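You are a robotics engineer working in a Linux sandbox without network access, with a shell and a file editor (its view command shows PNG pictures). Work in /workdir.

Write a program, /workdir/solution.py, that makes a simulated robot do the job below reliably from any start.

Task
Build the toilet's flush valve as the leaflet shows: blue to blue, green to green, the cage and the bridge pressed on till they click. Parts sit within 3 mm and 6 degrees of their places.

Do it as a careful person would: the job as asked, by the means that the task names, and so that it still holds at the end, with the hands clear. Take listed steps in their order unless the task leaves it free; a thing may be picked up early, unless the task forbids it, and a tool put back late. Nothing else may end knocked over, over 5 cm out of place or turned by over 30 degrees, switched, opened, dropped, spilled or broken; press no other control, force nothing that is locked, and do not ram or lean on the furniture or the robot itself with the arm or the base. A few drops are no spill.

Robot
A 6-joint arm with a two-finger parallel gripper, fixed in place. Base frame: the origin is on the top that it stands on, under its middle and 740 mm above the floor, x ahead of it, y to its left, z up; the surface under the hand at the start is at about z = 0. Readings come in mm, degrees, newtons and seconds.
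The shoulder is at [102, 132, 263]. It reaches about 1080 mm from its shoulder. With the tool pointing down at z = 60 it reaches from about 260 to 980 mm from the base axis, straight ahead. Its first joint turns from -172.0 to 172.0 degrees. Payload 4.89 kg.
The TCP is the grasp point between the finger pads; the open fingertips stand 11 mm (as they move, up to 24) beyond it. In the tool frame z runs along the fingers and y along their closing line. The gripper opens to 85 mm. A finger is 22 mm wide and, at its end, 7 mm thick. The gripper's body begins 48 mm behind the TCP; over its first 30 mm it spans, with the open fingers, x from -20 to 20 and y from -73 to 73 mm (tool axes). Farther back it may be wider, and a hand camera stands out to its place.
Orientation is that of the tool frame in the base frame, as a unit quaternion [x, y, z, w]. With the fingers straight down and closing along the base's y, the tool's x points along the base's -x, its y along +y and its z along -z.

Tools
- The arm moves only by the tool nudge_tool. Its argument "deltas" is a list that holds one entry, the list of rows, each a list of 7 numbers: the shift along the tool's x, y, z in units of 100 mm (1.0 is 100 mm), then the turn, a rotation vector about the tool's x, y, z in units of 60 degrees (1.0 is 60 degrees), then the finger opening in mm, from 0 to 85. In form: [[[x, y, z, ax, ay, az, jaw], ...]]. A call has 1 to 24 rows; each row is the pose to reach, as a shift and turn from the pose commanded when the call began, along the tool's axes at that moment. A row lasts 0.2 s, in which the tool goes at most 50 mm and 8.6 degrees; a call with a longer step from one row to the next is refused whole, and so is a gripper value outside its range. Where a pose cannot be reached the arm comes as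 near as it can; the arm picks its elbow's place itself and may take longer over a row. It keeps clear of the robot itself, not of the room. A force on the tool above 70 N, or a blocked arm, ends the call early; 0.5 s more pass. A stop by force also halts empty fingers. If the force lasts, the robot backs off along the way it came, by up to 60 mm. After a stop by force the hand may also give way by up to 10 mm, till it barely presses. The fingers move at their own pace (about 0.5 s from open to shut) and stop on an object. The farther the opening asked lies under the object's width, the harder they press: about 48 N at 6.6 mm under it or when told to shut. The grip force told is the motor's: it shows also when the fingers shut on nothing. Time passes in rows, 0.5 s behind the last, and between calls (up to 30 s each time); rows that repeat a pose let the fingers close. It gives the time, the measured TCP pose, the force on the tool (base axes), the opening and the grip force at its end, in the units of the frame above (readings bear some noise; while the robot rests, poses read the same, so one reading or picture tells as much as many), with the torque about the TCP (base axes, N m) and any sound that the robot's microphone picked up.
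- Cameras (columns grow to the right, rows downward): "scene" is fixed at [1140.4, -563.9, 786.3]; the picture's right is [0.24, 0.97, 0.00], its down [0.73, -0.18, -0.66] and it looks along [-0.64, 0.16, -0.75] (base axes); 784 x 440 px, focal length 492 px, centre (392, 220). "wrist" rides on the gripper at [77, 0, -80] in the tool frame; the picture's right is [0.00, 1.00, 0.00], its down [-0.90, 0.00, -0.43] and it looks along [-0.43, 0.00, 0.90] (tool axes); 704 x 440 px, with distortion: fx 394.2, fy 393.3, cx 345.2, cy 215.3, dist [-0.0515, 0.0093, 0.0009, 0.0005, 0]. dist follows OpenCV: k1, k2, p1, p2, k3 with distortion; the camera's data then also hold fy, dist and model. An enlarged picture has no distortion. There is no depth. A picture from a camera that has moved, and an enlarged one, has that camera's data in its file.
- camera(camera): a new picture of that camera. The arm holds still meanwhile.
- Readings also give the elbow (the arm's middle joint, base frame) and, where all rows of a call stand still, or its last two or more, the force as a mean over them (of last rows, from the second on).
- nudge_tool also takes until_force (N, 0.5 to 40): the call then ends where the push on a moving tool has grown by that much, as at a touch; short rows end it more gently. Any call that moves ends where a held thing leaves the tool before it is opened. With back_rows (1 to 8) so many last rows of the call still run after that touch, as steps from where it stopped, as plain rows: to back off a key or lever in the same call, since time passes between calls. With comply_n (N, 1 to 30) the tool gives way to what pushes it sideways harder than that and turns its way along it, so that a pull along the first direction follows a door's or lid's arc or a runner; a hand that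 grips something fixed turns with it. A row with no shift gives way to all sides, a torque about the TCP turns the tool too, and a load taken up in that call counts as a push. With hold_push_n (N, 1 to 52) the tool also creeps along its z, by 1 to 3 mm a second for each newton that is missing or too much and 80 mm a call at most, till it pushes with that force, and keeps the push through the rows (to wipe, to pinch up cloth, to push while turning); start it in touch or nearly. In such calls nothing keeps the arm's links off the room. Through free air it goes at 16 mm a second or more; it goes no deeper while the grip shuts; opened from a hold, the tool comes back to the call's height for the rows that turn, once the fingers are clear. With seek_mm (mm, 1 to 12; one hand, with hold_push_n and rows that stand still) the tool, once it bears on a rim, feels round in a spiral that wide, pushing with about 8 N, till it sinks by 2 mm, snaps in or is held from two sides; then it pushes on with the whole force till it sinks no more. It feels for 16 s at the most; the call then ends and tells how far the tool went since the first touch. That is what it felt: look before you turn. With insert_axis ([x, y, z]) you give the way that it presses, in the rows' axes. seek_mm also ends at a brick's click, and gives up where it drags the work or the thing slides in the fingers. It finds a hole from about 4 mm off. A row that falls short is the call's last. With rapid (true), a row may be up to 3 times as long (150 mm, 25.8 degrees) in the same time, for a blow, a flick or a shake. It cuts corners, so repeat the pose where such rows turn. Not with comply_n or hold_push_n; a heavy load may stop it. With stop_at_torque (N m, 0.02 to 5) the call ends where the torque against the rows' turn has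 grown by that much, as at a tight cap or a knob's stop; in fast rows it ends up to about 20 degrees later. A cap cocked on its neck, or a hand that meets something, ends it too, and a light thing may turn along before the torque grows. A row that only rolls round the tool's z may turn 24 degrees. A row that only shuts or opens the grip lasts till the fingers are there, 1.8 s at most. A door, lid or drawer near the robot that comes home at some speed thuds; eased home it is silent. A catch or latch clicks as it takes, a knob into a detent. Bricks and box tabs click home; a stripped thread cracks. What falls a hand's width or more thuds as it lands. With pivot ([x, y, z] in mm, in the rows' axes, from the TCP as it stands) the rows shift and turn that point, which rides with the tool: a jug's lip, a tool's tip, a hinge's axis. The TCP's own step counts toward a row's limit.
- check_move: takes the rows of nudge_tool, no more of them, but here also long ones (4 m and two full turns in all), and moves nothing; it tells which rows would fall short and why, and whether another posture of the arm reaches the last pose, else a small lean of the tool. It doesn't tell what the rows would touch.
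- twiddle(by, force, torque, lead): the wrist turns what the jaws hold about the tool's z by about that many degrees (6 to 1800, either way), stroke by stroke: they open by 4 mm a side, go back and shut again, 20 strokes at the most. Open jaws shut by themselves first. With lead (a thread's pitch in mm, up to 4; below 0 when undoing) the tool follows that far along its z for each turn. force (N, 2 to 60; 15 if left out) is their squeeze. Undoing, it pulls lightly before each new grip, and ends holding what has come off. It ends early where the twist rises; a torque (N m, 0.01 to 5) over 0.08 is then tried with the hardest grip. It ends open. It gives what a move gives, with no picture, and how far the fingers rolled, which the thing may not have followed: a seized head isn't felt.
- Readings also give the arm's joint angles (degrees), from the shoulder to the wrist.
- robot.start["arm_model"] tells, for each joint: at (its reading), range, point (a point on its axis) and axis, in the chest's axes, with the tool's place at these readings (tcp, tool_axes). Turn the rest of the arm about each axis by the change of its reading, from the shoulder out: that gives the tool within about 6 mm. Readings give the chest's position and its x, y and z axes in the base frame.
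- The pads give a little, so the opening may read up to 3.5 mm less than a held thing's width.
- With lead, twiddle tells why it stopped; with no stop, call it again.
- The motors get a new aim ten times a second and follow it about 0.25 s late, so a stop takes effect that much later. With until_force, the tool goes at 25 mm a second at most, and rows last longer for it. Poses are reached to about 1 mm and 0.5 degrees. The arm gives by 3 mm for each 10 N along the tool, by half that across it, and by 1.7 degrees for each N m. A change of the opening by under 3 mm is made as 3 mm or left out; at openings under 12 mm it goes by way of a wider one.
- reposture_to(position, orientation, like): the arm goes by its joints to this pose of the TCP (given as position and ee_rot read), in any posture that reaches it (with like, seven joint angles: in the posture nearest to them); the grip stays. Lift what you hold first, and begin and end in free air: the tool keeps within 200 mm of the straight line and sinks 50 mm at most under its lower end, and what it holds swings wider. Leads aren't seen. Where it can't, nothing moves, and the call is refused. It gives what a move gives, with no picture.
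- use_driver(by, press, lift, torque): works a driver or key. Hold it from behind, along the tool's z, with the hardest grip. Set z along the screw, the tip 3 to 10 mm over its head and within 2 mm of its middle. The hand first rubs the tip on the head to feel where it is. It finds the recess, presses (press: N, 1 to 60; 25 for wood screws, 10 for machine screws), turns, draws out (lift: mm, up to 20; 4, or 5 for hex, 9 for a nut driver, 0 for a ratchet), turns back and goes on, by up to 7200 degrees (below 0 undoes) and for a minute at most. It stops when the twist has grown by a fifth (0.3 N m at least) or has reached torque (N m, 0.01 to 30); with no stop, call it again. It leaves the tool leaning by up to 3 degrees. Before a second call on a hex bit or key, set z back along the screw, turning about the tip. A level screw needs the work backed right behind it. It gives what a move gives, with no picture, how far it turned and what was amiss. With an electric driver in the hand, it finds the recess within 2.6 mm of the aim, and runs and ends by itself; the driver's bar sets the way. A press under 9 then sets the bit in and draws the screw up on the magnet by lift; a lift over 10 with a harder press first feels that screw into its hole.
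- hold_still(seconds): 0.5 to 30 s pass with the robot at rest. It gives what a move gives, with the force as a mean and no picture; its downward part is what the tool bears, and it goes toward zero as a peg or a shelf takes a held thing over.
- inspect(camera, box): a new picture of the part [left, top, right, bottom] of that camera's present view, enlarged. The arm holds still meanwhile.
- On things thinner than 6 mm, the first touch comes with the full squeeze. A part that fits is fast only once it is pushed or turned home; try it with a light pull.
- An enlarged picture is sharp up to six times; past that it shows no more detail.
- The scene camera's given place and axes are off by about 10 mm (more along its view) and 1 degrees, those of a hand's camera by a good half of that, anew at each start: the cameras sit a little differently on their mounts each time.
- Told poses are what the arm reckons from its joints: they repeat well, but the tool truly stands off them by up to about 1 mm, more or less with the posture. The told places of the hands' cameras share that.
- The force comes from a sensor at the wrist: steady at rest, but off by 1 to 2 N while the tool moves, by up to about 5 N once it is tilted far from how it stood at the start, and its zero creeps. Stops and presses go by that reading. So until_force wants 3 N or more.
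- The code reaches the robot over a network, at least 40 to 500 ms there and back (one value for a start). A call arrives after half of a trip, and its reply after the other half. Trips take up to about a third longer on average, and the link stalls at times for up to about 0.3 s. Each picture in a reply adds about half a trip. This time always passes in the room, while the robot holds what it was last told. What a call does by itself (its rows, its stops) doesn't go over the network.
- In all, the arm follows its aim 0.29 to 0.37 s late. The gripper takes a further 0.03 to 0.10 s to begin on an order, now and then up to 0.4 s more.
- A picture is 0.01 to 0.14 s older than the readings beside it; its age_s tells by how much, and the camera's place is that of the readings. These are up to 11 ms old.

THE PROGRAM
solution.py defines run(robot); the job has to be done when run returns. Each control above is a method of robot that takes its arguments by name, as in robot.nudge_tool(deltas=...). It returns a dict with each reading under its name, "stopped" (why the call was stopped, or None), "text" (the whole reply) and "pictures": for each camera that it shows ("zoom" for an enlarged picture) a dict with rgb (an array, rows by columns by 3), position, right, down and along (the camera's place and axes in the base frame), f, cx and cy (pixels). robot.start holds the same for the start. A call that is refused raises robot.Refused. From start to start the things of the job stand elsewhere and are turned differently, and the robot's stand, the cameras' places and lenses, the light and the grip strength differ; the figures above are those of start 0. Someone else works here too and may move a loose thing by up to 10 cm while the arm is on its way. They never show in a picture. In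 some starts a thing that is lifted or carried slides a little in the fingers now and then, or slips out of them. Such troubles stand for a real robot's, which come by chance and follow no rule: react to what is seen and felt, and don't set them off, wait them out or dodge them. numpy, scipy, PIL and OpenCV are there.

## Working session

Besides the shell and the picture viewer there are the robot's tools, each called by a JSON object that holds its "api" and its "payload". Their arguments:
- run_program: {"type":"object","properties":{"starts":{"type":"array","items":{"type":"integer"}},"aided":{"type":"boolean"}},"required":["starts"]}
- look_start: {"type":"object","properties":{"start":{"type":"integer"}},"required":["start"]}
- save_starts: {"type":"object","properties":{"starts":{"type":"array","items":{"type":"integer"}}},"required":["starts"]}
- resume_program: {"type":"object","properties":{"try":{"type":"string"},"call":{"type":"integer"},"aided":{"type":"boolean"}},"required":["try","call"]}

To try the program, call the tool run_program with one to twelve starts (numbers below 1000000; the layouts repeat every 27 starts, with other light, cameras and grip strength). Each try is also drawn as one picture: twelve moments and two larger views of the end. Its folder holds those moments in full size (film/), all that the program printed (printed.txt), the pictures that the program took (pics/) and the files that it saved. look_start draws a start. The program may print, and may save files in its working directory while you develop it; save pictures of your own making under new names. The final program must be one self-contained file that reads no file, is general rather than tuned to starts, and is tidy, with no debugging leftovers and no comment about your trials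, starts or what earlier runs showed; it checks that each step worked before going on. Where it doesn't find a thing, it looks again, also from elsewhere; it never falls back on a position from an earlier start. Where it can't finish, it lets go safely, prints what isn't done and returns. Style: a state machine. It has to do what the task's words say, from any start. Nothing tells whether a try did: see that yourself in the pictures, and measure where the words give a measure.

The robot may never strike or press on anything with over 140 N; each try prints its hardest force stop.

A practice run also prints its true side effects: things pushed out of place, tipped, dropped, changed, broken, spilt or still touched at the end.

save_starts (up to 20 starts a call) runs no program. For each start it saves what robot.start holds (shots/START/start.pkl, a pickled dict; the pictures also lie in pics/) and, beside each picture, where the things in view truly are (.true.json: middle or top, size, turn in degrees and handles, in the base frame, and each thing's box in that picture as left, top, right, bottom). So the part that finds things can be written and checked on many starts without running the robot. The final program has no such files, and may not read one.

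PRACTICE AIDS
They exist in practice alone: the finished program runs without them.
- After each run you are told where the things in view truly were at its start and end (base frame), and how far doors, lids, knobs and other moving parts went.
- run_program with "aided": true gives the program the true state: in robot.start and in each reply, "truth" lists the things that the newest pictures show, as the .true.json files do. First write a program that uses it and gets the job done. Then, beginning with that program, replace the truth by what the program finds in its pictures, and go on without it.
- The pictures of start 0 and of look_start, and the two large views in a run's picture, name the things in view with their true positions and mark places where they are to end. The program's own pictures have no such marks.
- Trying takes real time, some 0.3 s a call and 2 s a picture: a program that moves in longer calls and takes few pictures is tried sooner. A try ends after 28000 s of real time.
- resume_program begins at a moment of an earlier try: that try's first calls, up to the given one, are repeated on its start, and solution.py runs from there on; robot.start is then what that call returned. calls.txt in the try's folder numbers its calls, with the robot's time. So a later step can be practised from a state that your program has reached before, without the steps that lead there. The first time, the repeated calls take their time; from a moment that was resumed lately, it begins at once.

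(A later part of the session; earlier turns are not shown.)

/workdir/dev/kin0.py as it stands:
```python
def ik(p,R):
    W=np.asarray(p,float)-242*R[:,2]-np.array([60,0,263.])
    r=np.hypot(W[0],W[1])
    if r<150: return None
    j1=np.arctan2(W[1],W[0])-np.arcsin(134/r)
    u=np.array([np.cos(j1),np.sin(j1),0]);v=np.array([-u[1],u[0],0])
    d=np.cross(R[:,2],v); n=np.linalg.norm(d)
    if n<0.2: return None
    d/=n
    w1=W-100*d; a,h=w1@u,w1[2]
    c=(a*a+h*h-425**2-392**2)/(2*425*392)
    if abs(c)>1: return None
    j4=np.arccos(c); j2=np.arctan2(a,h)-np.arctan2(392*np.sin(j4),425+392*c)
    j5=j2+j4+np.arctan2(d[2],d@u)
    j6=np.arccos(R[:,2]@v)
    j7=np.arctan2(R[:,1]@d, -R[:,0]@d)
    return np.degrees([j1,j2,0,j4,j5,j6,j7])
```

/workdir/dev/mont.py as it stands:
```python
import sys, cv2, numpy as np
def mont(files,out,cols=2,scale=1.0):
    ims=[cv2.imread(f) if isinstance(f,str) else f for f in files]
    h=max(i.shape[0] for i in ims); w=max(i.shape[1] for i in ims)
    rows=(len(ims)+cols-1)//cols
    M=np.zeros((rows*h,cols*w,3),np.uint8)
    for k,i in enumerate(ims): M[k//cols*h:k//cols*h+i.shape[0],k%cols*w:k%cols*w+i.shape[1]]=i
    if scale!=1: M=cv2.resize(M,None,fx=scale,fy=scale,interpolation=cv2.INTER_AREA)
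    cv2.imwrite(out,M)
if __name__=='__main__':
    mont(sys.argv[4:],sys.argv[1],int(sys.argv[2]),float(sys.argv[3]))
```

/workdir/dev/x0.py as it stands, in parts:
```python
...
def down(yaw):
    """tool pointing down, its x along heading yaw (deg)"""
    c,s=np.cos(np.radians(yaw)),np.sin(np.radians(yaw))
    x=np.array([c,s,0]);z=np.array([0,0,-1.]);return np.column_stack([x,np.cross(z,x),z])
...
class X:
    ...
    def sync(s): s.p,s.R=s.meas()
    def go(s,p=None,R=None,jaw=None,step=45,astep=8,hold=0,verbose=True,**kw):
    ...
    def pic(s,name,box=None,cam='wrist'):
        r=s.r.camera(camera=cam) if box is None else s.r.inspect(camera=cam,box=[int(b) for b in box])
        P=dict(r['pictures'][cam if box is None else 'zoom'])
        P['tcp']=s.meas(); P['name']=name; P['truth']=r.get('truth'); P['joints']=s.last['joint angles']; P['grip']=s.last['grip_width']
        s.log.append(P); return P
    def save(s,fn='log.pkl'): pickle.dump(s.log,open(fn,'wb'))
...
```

```bash
cd /workdir; ls -la --time-style=full-iso runs/*/printed.txt runs/*/solution.py
```

```text
-rw-r--r-- 1 agent agent 5899 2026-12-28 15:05:40.497021379 +0000 runs/002_start0/printed.txt
-rw-r--r-- 1 agent agent  440 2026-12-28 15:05:21.791959744 +0000 runs/002_start0/solution.py
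-rw-r--r-- 1 agent agent 2726 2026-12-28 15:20:10.145881634 +0000 runs/003_start0/printed.txt
-rw-r--r-- 1 agent agent 3438 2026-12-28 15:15:40.561211202 +0000 runs/003_start0/solution.py
-rw-r--r-- 1 agent agent  951 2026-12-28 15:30:21.649083852 +0000 runs/004_start1/printed.txt
-rw-r--r-- 1 agent agent 4930 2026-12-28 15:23:52.285456480 +0000 runs/004_start1/solution.py
-rw-r--r-- 1 agent agent  921 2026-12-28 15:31:05.325085694 +0000 runs/004_start13/printed.txt
-rw-r--r-- 1 agent agent 4930 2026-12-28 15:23:50.210583146 +0000 runs/004_start13/solution.py
-rw-r--r-- 1 agent agent 1386 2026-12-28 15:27:27.549076509 +0000 runs/004_start16/printed.txt
-rw-r--r-- 1 agent agent 4930 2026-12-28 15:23:55.744098104 +0000 runs/004_start16/solution.py
-rw-r--r-- 1 agent agent  907 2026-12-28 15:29:45.525082328 +0000 runs/004_start6/printed.txt
-rw-r--r-- 1 agent agent 4930 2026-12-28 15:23:55.155101593 +0000 runs/004_start6/solution.py
```

```bash
cd /workdir; ls runs/004_start13/film; python3 - <<'EOF'
import pickle,sys,cv2,glob
sys.path.insert(0,'dev')
from mont import mont
f=sorted(glob.glob('runs/004_start13/film/*'))
g=sorted(glob.glob('runs/004_start16/film/*'))
mont(f[:7]+[g[0],g[5]],'tmp/a.png',3,0.66)
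L={s:pickle.load(open(f'runs/004_start{s}/log.pkl','rb')) for s in (1,6,13)}
for s in L: print(s,[(i,P['name'][:7]) for i,P in enumerate(L[s])])
sel=[(6,0),(6,3),(6,4),(1,3),(6,6),(6,9),(6,12),(13,9),(13,10),(6,14),(6,15),(6,16),(1,14),(1,15),(13,15)]
mont([L[s][i]['rgb'][:,:,::-1] for s,i in sel],'tmp/b.png',3,0.75)
EOF
```

```text
00_0s.png
01_6s.png
02_17s.png
03_22s.png
04_29s.png
05_36s.png
06_49s.png
07_56s.png
08_62s.png
09_69s.png
10_82s.png
11_86s.png
1 [(0, 'valve s'), (1, 'valve s'), (2, 'overflo'), (3, 'valve c'), (4, 'valve c'), (5, 'blue fl'), (6, 'blue fl'), (7, 'blue fl'), (8, 'large f'), (9, 'large f'), (10, 'large f'), (11, 'small f'), (12, 'small f'), (13, 'small f'), (14, 'button '), (15, 'button '), (16, 'button ')]
6 [(0, 'valve s'), (1, 'valve s'), (2, 'overflo'), (3, 'overflo'), (4, 'overflo'), (5, 'blue fl'), (6, 'blue fl'), (7, 'blue fl'), (8, 'large f'), (9, 'large f'), (10, 'large f'), (11, 'small f'), (12, 'small f'), (13, 'small f'), (14, 'button '), (15, 'button '), (16, 'button ')]
13 [(0, 'valve s'), (1, 'valve s'), (2, 'overflo'), (3, 'overflo'), (4, 'valve c'), (5, 'blue fl'), (6, 'blue fl'), (7, 'blue fl'), (8, 'large f'), (9, 'large f'), (10, 'large f'), (11, 'small f'), (12, 'small f'), (13, 'small f'), (14, 'button '), (15, 'button '), (16, 'button ')]
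```

View /workdir/tmp/a.png

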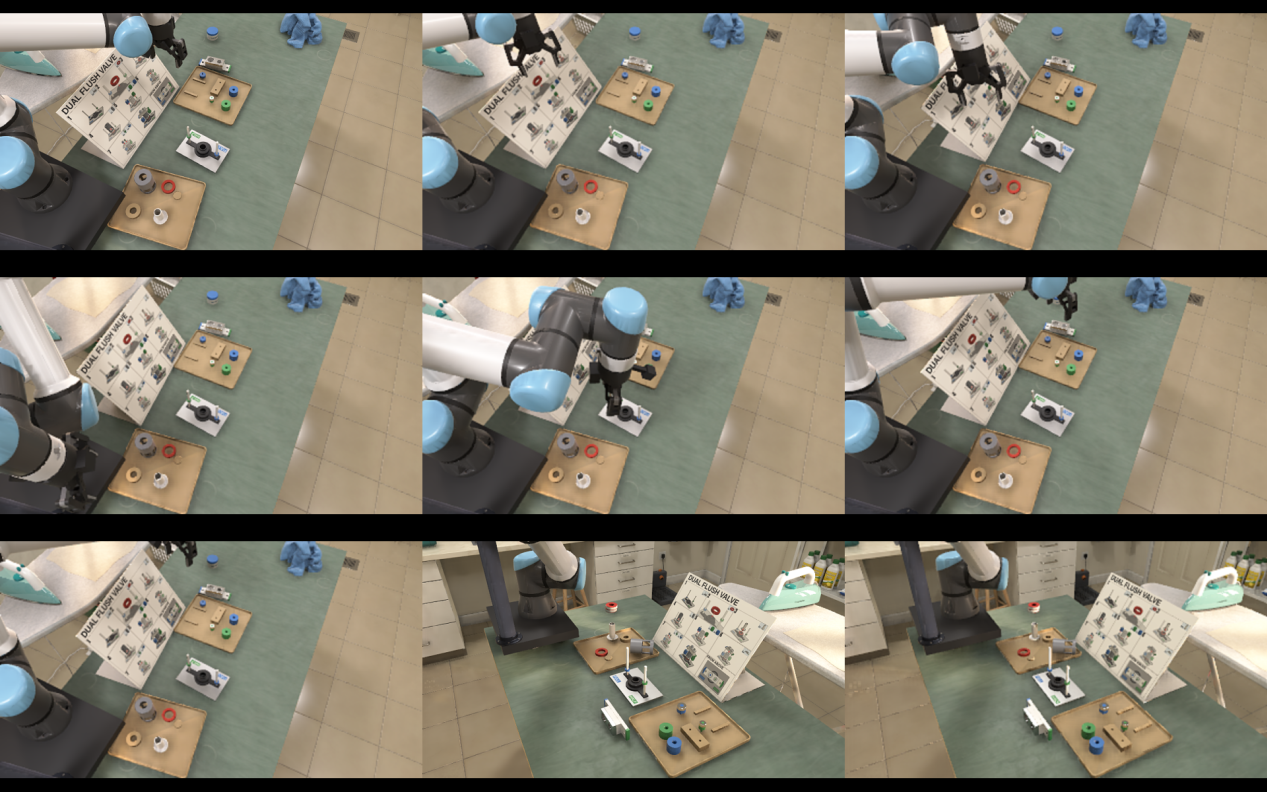

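View /workdir/tmp/b.png

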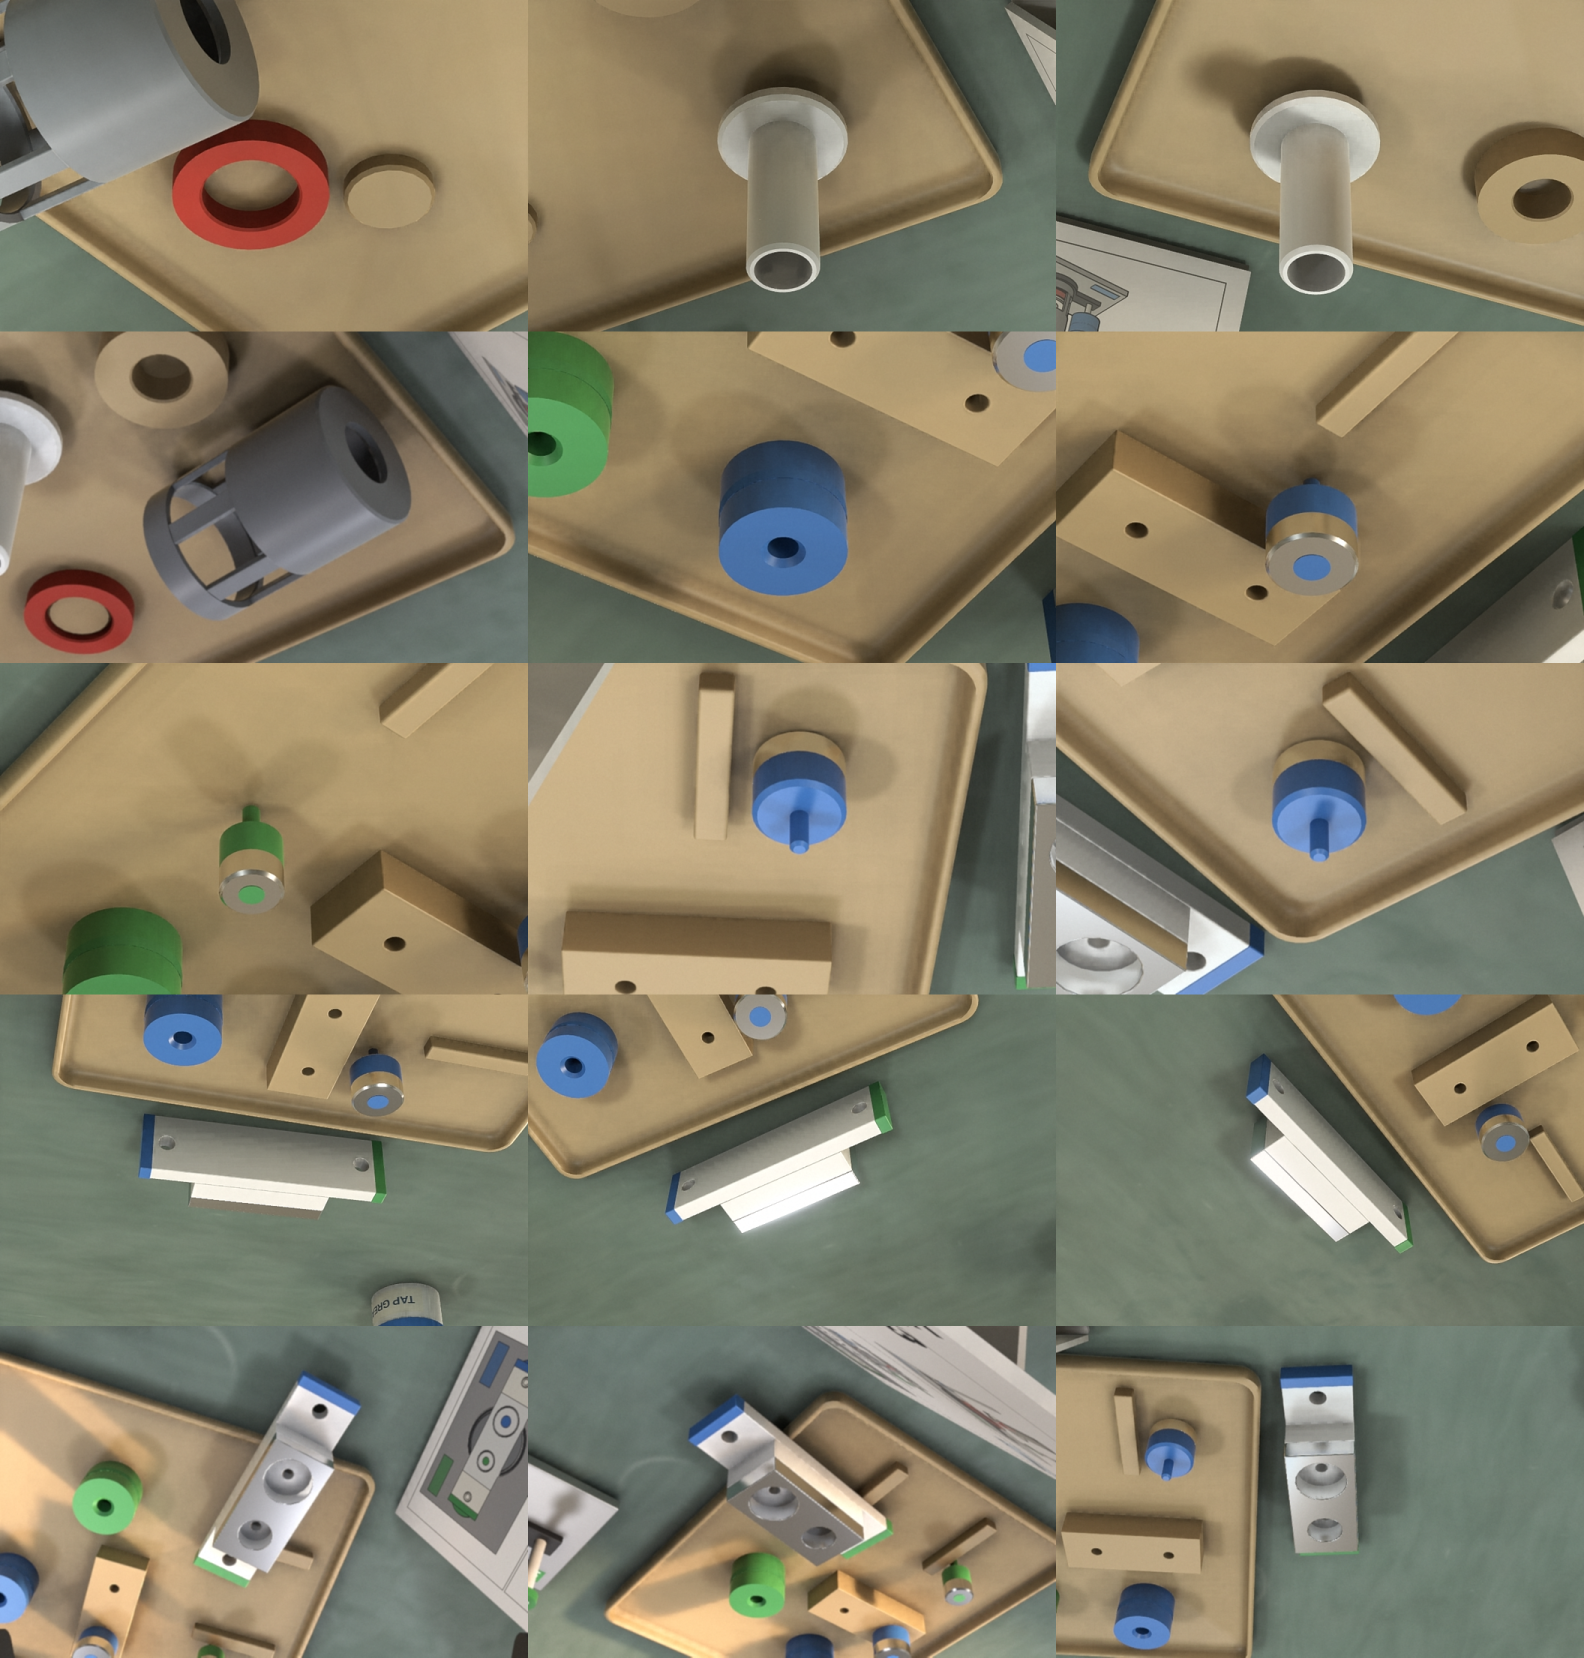

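```bash
cd /workdir; python3 - <<'EOF'
import pickle,sys,cv2,glob
sys.path.insert(0,'dev')
from mont import mont
f=sorted(glob.glob('runs/004_start13/film/*'))
print(cv2.imread(f[0]).shape)
mont([cv2.imread(x)[:400,:420] for x in (f[0],f[1],f[2],f[3],f[4],f[6])],'tmp/a.png',3,1)
EOF
cat dev/x0.py dev/kin0.py > solution.py; cat >> solution.py <<'EOF'
def rows(x,p,R,n=1):
    rv=Rot.from_matrix(x.R.T@R).as_rotvec()
    return [[[float(a) for a in [*(x.R.T@(np.asarray(p)-x.p)/100*k/n),*(np.degrees(rv)/60*k/n),85]] for k in range(1,n+1)]]
def run(robot):
    x=X(robot)
    for d in ([0,0,-90],[0,0,-10],[0,0,10],[50,0,0],[-50,0,0],[0,50,0],[0,-50,0],[500,200,-100]):
        t=time.time()
        r=robot.check_move(deltas=rows(x,x.p+d,x.R,2))
        print(d,{k:v for k,v in r.items() if k not in('truth','text')},r['text'],round(time.time()-t,1))
    try:
        t=time.time()
        r=robot.reposture_to(position=[200.,-550.,330.],orientation=[0,1.,0,0])
        print(r['text'],round(time.time()-t,1))
    except robot.Refused as e: print('refused',e)
EOF
```

```text
(400, 640, 3)
```

View /workdir/tmp/a.png

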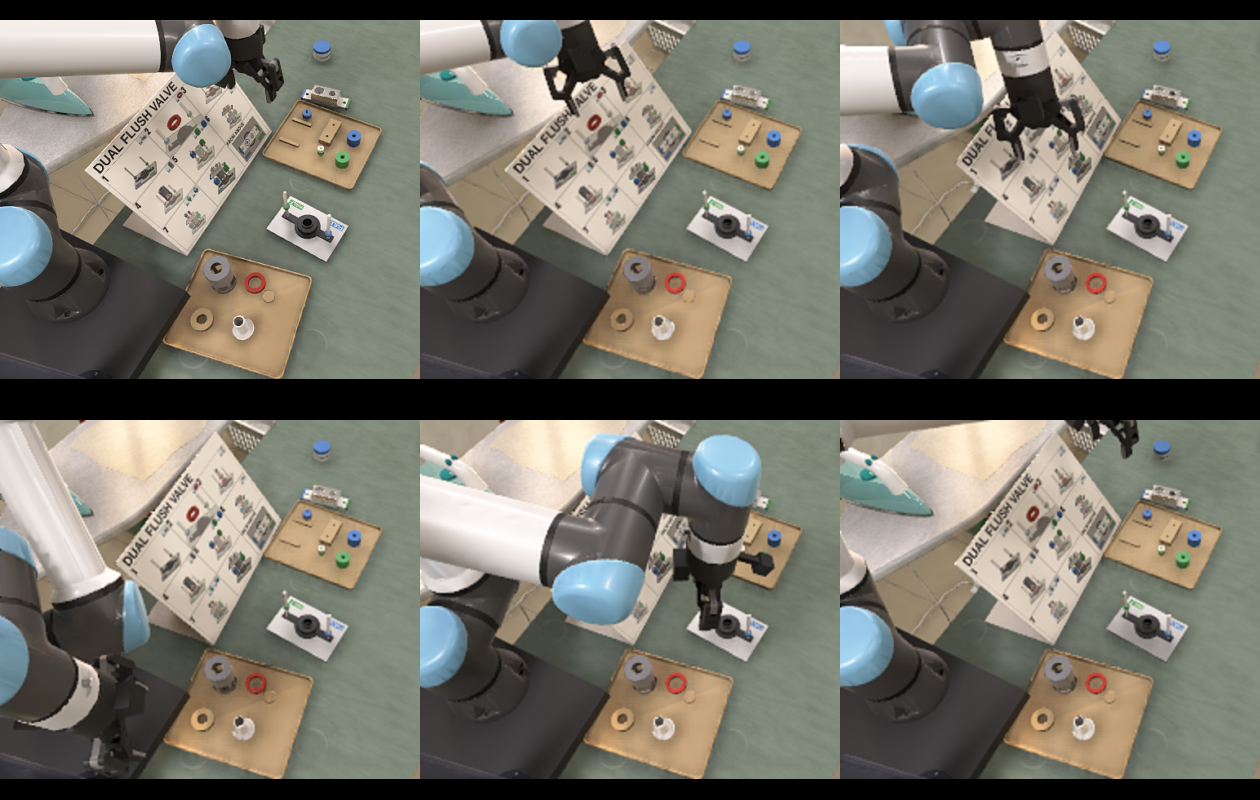

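{"api": "run_program", "payload": {"starts": [16]}}

```text
start 16: the program ran to its end; ended at 6 s after 9 calls; force stops 0; side effects: none; picture: runs/005_start16/film.png
truly, at the start (base frame, mm): flush valve base middle [235.0, -500.0, 63.0], turned -90.0 degrees; valve seal middle [217.0, -265.0, 9.0], turned 81.0 degrees; overflow tube middle [295.0, -198.0, 42.0], turned 145.0 degrees; blue float middle [200.0, -775.0, 18.0], turned -90.0 degrees; green float middle [209.0, -722.0, 18.0], turned 179.0 degrees; large flush button middle [294.0, -675.0, 22.0], turned 121.0 degrees; small flush button middle [305.0, -759.0, 22.0], turned -124.0 degrees; valve cage middle [355.0, -333.0, 33.0], turned -179.0 degrees; button bridge middle [96.0, -616.0, 19.0], turned -90.0 degrees
truly, at the end (base frame, mm): flush valve base middle [235.0, -500.0, 63.0], turned -90.0 degrees; valve seal middle [217.0, -265.0, 9.0], turned 81.0 degrees; overflow tube middle [295.0, -198.0, 42.0], turned 145.0 degrees; blue float middle [200.0, -775.0, 18.0], turned -90.0 degrees; green float middle [209.0, -722.0, 18.0], turned 179.0 degrees; large flush button middle [294.0, -675.0, 22.0], turned 121.0 degrees; small flush button middle [305.0, -759.0, 22.0], turned -124.0 degrees; valve cage middle [355.0, -333.0, 33.0], turned -179.0 degrees; button bridge middle [96.0, -616.0, 19.0], turned -90.0 degrees; valve top tray middle [275.0, -735.0, 11.0], turned -90.0 degrees; flush valve leaflet middle [533.0, -481.0, 133.0], turned -90.0 degrees; valve body tray middle [275.0, -265.0, 9.0], turned -90.0 degrees
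m here)", 'pictures': {}} would fall short: row 2 (row 2: the arm would meet the robot's body; short by 6.0 mm and 0.0 degrees; no clear posture reaches the last pose from here) 1.2
[0, 0, 10] {'stopped': None, 'every row is in reach': '', 'pictures': {}} every row is in reach 0.9
[50, 0, 0] {'stopped': None, 'would fall short': "row 1, 2 (row 1: the arm would meet the robot's body; short by 21.0 mm and 0.0 degrees; no clear posture reaches the last pose from here)", 'pictures': {}} would fall short: row 1, 2 (row 1: the arm would meet the robot's body; short by 21.0 mm and 0.0 degrees; no clear posture reaches the last pose from here) 1.3
[-50, 0, 0] {'stopped': None, 'would fall short': 'row 2 (row 2: joint 3 at its end (1 is at the shoulder); short by 8.0 mm and 0.0 degrees; no clear posture reaches the last pose from here)', 'pictures': {}} would fall short: row 2 (row 2: joint 3 at its end (1 is at the shoulder); short by 8.0 mm and 0.0 degrees; no clear posture reaches the last pose from here) 1.2
[0, 50, 0] {'stopped': None, 'would fall short': "row 1, 2 (row 1: the arm would meet the robot's body; short by 24.0 mm and 0.0 degrees; no clear posture reaches the last pose from here)", 'pictures': {}} would fall short: row 1, 2 (row 1: the arm would meet the robot's body; short by 24.0 mm and 0.0 degrees; no clear posture reaches the last pose from here) 1.2
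[0, -50, 0] {'stopped': None, 'would fall short': 'row 1, 2 (row 1: joint 3 at its end (1 is at the shoulder); short by 5.0 mm and 0.0 degrees; no clear posture reaches the last pose from here)', 'pictures': {}} would fall short: row 1, 2 (row 1: joint 3 at its end (1 is at the shoulder); short by 5.0 mm and 0.0 degrees; no clear posture reaches the last pose from here) 1.2
[500, 200, -100] {'stopped': None, 'would fall short': "row 1, 2 (row 1: the arm would meet the robot's body; short by 272.0 mm and 0.0 degrees; another posture of the arm reaches the last pose)", 'pictures': {}} would fall short: row 1, 2 (row 1: the arm would meet the robot's body; short by 272.0 mm and 0.0 degrees; another posture of the arm reaches the last pose) 1.7
time_s: 6.3
position: [200.4, -549.6, 329.8]
ee_rot: [0.001, 1.0, 0.0, -0.001]
ft_force: [-0.2, 0.1, 0.3]
torque: [-0.03, -0.05, 0.01]
grip_width: 85.2
grip_force: 0.1
joint angles: [-89.3, 10.2, 0.0, 96.0, 106.2, 90.1, -89.2]
elbow: [67.9, -75.2, 681.0]
chest position: [0.1, 0.4, 263.0]
chest axes: [[1.0, 0.0001, 0.0], [-0.0001, 1.0, 0.0], [0.0, 0.0, 1.0]] 6.2
```

```bash
cd /workdir; cat dev/x0.py dev/kin0.py > solution.py; cat >> solution.py <<'EOF'
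def project(P,X):
    d=np.asarray(X)-P['position']; x=d@P['right']/(d@P['along']); y=d@P['down']/(d@P['along'])
    return np.array([P['cx']+P['f']*x,P['cy']+P['f']*y])
def run(robot):
    x=X(robot); S=robot.start['pictures']['scene']
    def T(name,f):
        t=time.time(); t0=x.last['time_s']; r=f(); 
        if r: x.last=r
        print('##',name,'real %.1f robot %.1f'%(time.time()-t,x.last['time_s']-t0))
    def shot(name,c,h):
        u=project(S,c); k=h/np.linalg.norm(c-S['position'])*S['f']
        x.pic(name,[u[0]-k*1.78,u[1]-k,u[0]+k*1.78,u[1]+k],'scene')
    T('hold',lambda:robot.hold_still(seconds=3))
    T('rows',lambda:x.go(p=[600,200,260],R=down(200)))
    T('rapid',lambda:x.go(p=[700,330,160],R=down(110),step=120,astep=20,rapid=True))
    T('repost',lambda:robot.reposture_to(position=[800.,330.,150.],orientation=list(map(float,Rot.from_matrix(down(95)).as_quat()))))
    x.sync()
    shot('side',x.p+[0,0,60],120); x.pic('w85')
    for j in (57,36,20,0):
        T('jaw',lambda:x.go(jaw=j)); x.pic('w%d'%j)
    shot('side0',x.p+[0,0,60],120)
    T('touch',lambda:x.go(p=[800,330,45]))
    for j in (0,20,36,57,85):
        x.go(p=[800,330,{0:30,20:30,36:29,57:26,85:17}[j]],jaw=j,hold=2)
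        T('touch',lambda:x.go(p=[800,330,x.p[2]-12],step=1.5,until_force=3))
        T('hold',lambda:robot.hold_still(seconds=0.5)); print(x.last['position'],x.last['ft_force'])
        x.go(p=x.p+[0,0,5])
    x.go(p=[800,330,150],R=down(185))
    shot('front85',x.p+[0,0,60],120)
    x.go(jaw=36);shot('front36',x.p+[0,0,60],120)
    x.save()
EOF
```

```text
(no output)
```

{"api": "run_program", "payload": {"starts": [8], "aided": true}}

```text
start 8: the program ran to its end; ended at 63 s after 40 calls; force stops 0; side effects: none; picture: runs/006_start8/film.png
truly, at the start (base frame, mm): flush valve base middle [699.0, 87.0, 63.0], turned -175.0 degrees; valve seal middle [931.0, 86.0, 9.0], turned -175.0 degrees; overflow tube middle [974.0, -10.0, 42.0], turned -166.0 degrees; blue float middle [425.0, 100.0, 18.0], turned -180.0 degrees; green float middle [505.0, 100.0, 18.0], turned -180.0 degrees; large flush button middle [530.0, 47.0, 22.0], turned 97.0 degrees; small flush button middle [500.0, 7.0, 22.0], turned 7.0 degrees; valve cage middle [885.0, -35.0, 47.0], turned 180.0 degrees; button bridge middle [530.0, -73.0, 31.0], turned 3.0 degrees; flush valve leaflet middle [697.0, -236.0, 133.0], turned -180.0 degrees; valve top tray middle [465.0, 25.0, 11.0], turned -180.0 degrees; tap grease tub middle [140.0, -130.0, 20.0], turned 160.0 degrees; pillowcase middle [362.0, -571.0, 140.0], its own corners [[136.0, -716.0, 141.0], [558.0, -713.0, 140.0], [578.0, -440.0, 140.0], [155.0, -444.0, 140.0]], 100% lying open
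truly, at the end (base frame, mm): flush valve base middle [699.0, 87.0, 63.0], turned -175.0 degrees; valve seal middle [931.0, 86.0, 9.0], turned -175.0 degrees; overflow tube middle [974.0, -10.0, 42.0], turned -166.0 degrees; blue float middle [425.0, 100.0, 18.0], turned -180.0 degrees; green float middle [505.0, 100.0, 18.0], turned -180.0 degrees; large flush button middle [530.0, 47.0, 22.0], turned 97.0 degrees; small flush button middle [500.0, 7.0, 22.0], turned 7.0 degrees; valve cage middle [885.0, -35.0, 47.0], turned 180.0 degrees; button bridge middle [530.0, -73.0, 31.0], turned 3.0 degrees; valve body tray middle [935.0, 25.0, 9.0], turned 180.0 degrees
None []
go t 45.0 cmd [800. 330.  26.] err [-0.3  0.   0.3] [ 0.01 -0.16  0.  ] F [-0.2, -0.4, -0.4] w 56.8 0.1 stop None []
go t 47.2 cmd [800. 330.  14.] err [-0.1  0.1  5.5] [0. 0. 0.] F [0.4, 0.0, 0.2] w 56.8 0.1 stop stopped in row 7: the force on the tool changed by as much as was asked; the commanded pose now lies on the row's line, as far along as the tool got []
time_s: 47.2
position: [799.9, 330.1, 19.5]
ee_rot: [0.676, 0.737, 0.0, 0.0]
ft_force: [0.4, 0.0, 0.2]
torque: [0.0, 0.04, 0.01]
grip_width: 56.8
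grip_force: 0.1
joint angles: [14.5, 60.3, 0.0, 62.4, 122.8, 90.0, 99.5]
elbow: [416.1, 99.1, 474.0]
joints allow a turn about the tool's z of: [70.0, -270.0]
chest position: [-0.1, -0.1, 263.0]
chest axes: [[1.0, 0.0, 0.0], [0.0, 1.0, 0.0], [0.0, 0.0, 1.0]]
stopped in row 7: the force on the tool changed by as much as was asked; the commanded pose now lies on the row's line, as far along as the tool got
## touch real 7.1 robot 2.2
## hold real 4.1 robot 1.4
[799.9, 330.1, 19.6] [0.1, 0.0, -0.2]
go t 49.9 cmd [799.9 330.1  24.5] err [-0.2  0.2 -0.2] [ 0.01 -0.16  0.  ] F [0.0, 0.0, -0.4] w 56.8 0.1 stop None []
go t 51.5 cmd [800. 330.  17.] err [ 0.2 -0.7  0. ] [ 0.01 -0.16  0.  ] F [0.3, 0.2, -0.4] w 84.8 0.0 stop None []
go t 53.8 cmd [800. 330.   5.] err [ 0.5 -0.6  6. ] [0. 0. 0.] F [0.2, -0.2, 1.0] w 85.1 0.2 stop stopped in row 7: the force on the tool changed by as much as was asked; the commanded pose now lies on the row's line, as far along as the tool got []
time_s: 53.8
position: [800.5, 329.4, 11.0]
ee_rot: [0.676, 0.737, 0.0, 0.0]
ft_force: [0.2, -0.2, 1.0]
torque: [0.04, 0.04, 0.02]
grip_width: 85.1
grip_force: 0.2
joint angles: [14.5, 61.1, 0.0, 62.3, 123.4, 90.0, 99.5]
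elbow: [417.8, 99.9, 469.0]
joints allow a turn about the tool's z of: [70.0, -270.0]
chest position: [-0.1, -0.1, 263.0]
chest axes: [[1.0, 0.0, 0.0], [0.0, 1.0, 0.0], [0.0, 0.0, 1.0]]
stopped in row 7: the force on the tool changed by as much as was asked; the commanded pose now lies on the row's line, as far along as the tool got
## touch real 6.9 robot 2.3
## hold real 5.4 robot 1.4
[800.5, 329.4, 11.0] [0.0, 0.0, 0.7]
go t 56.4 cmd [800.5 329.4  16. ] err [-0.3  0.1  0.1] [ 0.01 -0.16  0.  ] F [0.3, 0.1, -0.5] w 84.8 0.0 stop None []
go t 59.9 cmd [800. 330. 150.] err [-0.3  0.3 -0.1] [ 0.24 -0.22 -0.07] F [0.2, 0.3, -0.4] w 84.8 0.1 stop None []
go t 61.9 cmd [800. 330. 150.] err [-0.4  0.3 -0.2] [ 0.24 -0.22 -0.19] F [0.0, 0.4, -0.5] w 36.7 0.1 stop None []
```

```bash
cd /workdir; grep -v -E '^(time_s|ee_rot|torque|grip_|joint|elbow|chest)' runs/006_start8/printed.txt | cut -c1-200; python3 - <<'EOF'
import pickle,sys,cv2,glob
sys.path.insert(0,'dev')
from mont import mont
L=pickle.load(open('runs/006_start8/log.pkl','rb'))
print([P['name'] for P in L])
mont([L[i]['rgb'][:,:,::-1] for i in (0,6,7,8,3,5)],'tmp/a.png',2,1)
EOF
```

```text
## hold real 11.2 robot 3.7
go t 7.5 cmd [600. 200. 260.] err [ 0.2 -1.1 -0.4] [ 0.02 -0.11  0.04] F [-0.3, -0.2, -0.2] w 85.1 0.0 stop None []
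## rows real 13.0 robot 3.8
go t 9.7 cmd [700. 330. 160.] err [ 0.1 -0.2 -0.2] [ 0.07  0.09 -0.21] F [-0.5, -0.5, -0.1] w 85.1 0.0 stop None []
## rapid real 8.6 robot 2.2
## repost real 6.5 robot 1.6
go t 14.9 cmd [799.6 329.1 150.3] err [ 0.6  1.4 -0.1] [ 0.18 -0.48  0.  ] F [-0.1, -0.6, -0.2] w 57.1 0.0 stop None []
## jaw real 9.1 robot 3.6
go t 16.9 cmd [799.6 329.1 150.3] err [0.6 1.1 0. ] [ 0.18 -0.48  0.  ] F [0.1, -0.6, -0.4] w 36.4 0.1 stop None []
## jaw real 5.9 robot 2.0
go t 18.9 cmd [799.6 329.1 150.3] err [0.6 1.1 0. ] [ 0.18 -0.48  0.  ] F [0.1, -0.6, -0.3] w 20.4 0.0 stop None []
## jaw real 5.4 robot 2.0
go t 20.9 cmd [799.6 329.1 150.3] err [0.6 1.1 0. ] [ 0.18 -0.48  0.  ] F [0.2, -0.6, -0.3] w 0.0 28.9 stop None []
## jaw real 5.8 robot 2.0
go t 23.7 cmd [800. 330.  45.] err [ 0.6  1.4 -0.5] [ 0.18 -0.32  0.  ] F [0.0, -0.1, -0.1] w 0.0 29.3 stop None []
## touch real 7.8 robot 2.8
go t 25.4 cmd [800. 330.  30.] err [ 0.9  1.4 -0.3] [ 0.18 -0.48  0.  ] F [-0.1, 0.0, -0.1] w 0.0 29.2 stop None []
go t 27.6 cmd [800. 330.  18.] err [0.9 1.5 5.9] [ 0.18 -0.48  0.  ] F [-0.2, -0.3, 0.6] w 0.0 29.1 stop stopped in row 7: the force on the tool changed by as much as was asked; the commanded pose now
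position: [800.9, 331.5, 23.9]
ft_force: [-0.2, -0.3, 0.6]
stopped in row 7: the force on the tool changed by as much as was asked; the commanded pose now lies on the row's line, as far along as the tool got
## touch real 9.3 robot 2.2
## hold real 6.4 robot 1.3
[800.9, 331.5, 23.9] [-0.1, -0.1, 0.2]
go t 30.2 cmd [800.9 331.5  28.9] err [ 0.   0.1 -0.2] [0. 0. 0.] F [-0.5, 0.0, -0.4] w 0.0 29.3 stop None []
go t 31.8 cmd [800. 330.  30.] err [0.6 0.1 0.1] [0. 0. 0.] F [0.0, 0.3, -0.3] w 19.9 0.1 stop None []
go t 34.0 cmd [800. 330.  18.] err [0.5 0.1 6.2] [-0.01  0.16 -0.  ] F [-0.5, -0.5, 0.6] w 19.9 0.9 stop stopped in row 7: the force on the tool changed by as much as was asked; the commanded pose now
position: [800.5, 330.1, 24.2]
ft_force: [-0.5, -0.5, 0.6]
stopped in row 7: the force on the tool changed by as much as was asked; the commanded pose now lies on the row's line, as far along as the tool got
## touch real 7.3 robot 2.2
## hold real 4.6 robot 1.4
[800.5, 330.1, 24.2] [-0.4, -0.4, 0.2]
go t 36.6 cmd [800.5 330.1  29.2] err [-0.3  0.3 -0.1] [ 0.01 -0.16  0.  ] F [0.0, 0.1, -0.5] w 19.9 0.0 stop None []
go t 38.5 cmd [800. 330.  29.] err [-0.7 -0.1  0.3] [ 0.01 -0.16  0.  ] F [0.0, -0.1, -0.4] w 36.1 0.1 stop None []
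go t 40.7 cmd [800. 330.  17.] err [-0.2 -0.1  5.9] [0. 0. 0.] F [-0.1, 0.0, 0.2] w 36.1 0.4 stop stopped in row 7: the force on the tool changed by as much as was asked; the commanded pose now lies o
position: [799.8, 329.9, 22.9]
ft_force: [-0.1, 0.0, 0.2]
stopped in row 7: the force on the tool changed by as much as was asked; the commanded pose now lies on the row's line, as far along as the tool got
## touch real 5.8 robot 2.2
## hold real 5.4 robot 1.4
[799.8, 329.9, 22.9] [-0.1, 0.0, -0.2]
go t 43.4 cmd [799.8 329.9  27.9] err [-0.3  0.   0. ] [ 0.01 -0.16  0.  ] F [0.0, 0.3, -0.4] w 36.1 0.1 stop None []
go t 45.0 cmd [800. 330.  26.] err [-0.3  0.   0.3] [ 0.01 -0.16  0.  ] F [-0.2, -0.4, -0.4] w 56.8 0.1 stop None []
go t 47.2 cmd [800. 330.  14.] err [-0.1  0.1  5.5] [0. 0. 0.] F [0.4, 0.0, 0.2] w 56.8 0.1 stop stopped in row 7: the force on the tool changed by as much as was asked; the commanded pose now lies on
position: [799.9, 330.1, 19.5]
ft_force: [0.4, 0.0, 0.2]
stopped in row 7: the force on the tool changed by as much as was asked; the commanded pose now lies on the row's line, as far along as the tool got
## touch real 7.1 robot 2.2
## hold real 4.1 robot 1.4
[799.9, 330.1, 19.6] [0.1, 0.0, -0.2]
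go t 49.9 cmd [799.9 330.1  24.5] err [-0.2  0.2 -0.2] [ 0.01 -0.16  0.  ] F [0.0, 0.0, -0.4] w 56.8 0.1 stop None []
go t 51.5 cmd [800. 330.  17.] err [ 0.2 -0.7  0. ] [ 0.01 -0.16  0.  ] F [0.3, 0.2, -0.4] w 84.8 0.0 stop None []
go t 53.8 cmd [800. 330.   5.] err [ 0.5 -0.6  6. ] [0. 0. 0.] F [0.2, -0.2, 1.0] w 85.1 0.2 stop stopped in row 7: the force on the tool changed by as much as was asked; the commanded pose now lies o
position: [800.5, 329.4, 11.0]
ft_force: [0.2, -0.2, 1.0]
stopped in row 7: the force on the tool changed by as much as was asked; the commanded pose now lies on the row's line, as far along as the tool got
## touch real 6.9 robot 2.3
## hold real 5.4 robot 1.4
[800.5, 329.4, 11.0] [0.0, 0.0, 0.7]
go t 56.4 cmd [800.5 329.4  16. ] err [-0.3  0.1  0.1] [ 0.01 -0.16  0.  ] F [0.3, 0.1, -0.5] w 84.8 0.0 stop None []
go t 59.9 cmd [800. 330. 150.] err [-0.3  0.3 -0.1] [ 0.24 -0.22 -0.07] F [0.2, 0.3, -0.4] w 84.8 0.1 stop None []
go t 61.9 cmd [800. 330. 150.] err [-0.4  0.3 -0.2] [ 0.24 -0.22 -0.19] F [0.0, 0.4, -0.5] w 36.7 0.1 stop None []
['side', 'w85', 'w57', 'w36', 'w20', 'w0', 'side0', 'front85', 'front36']
```

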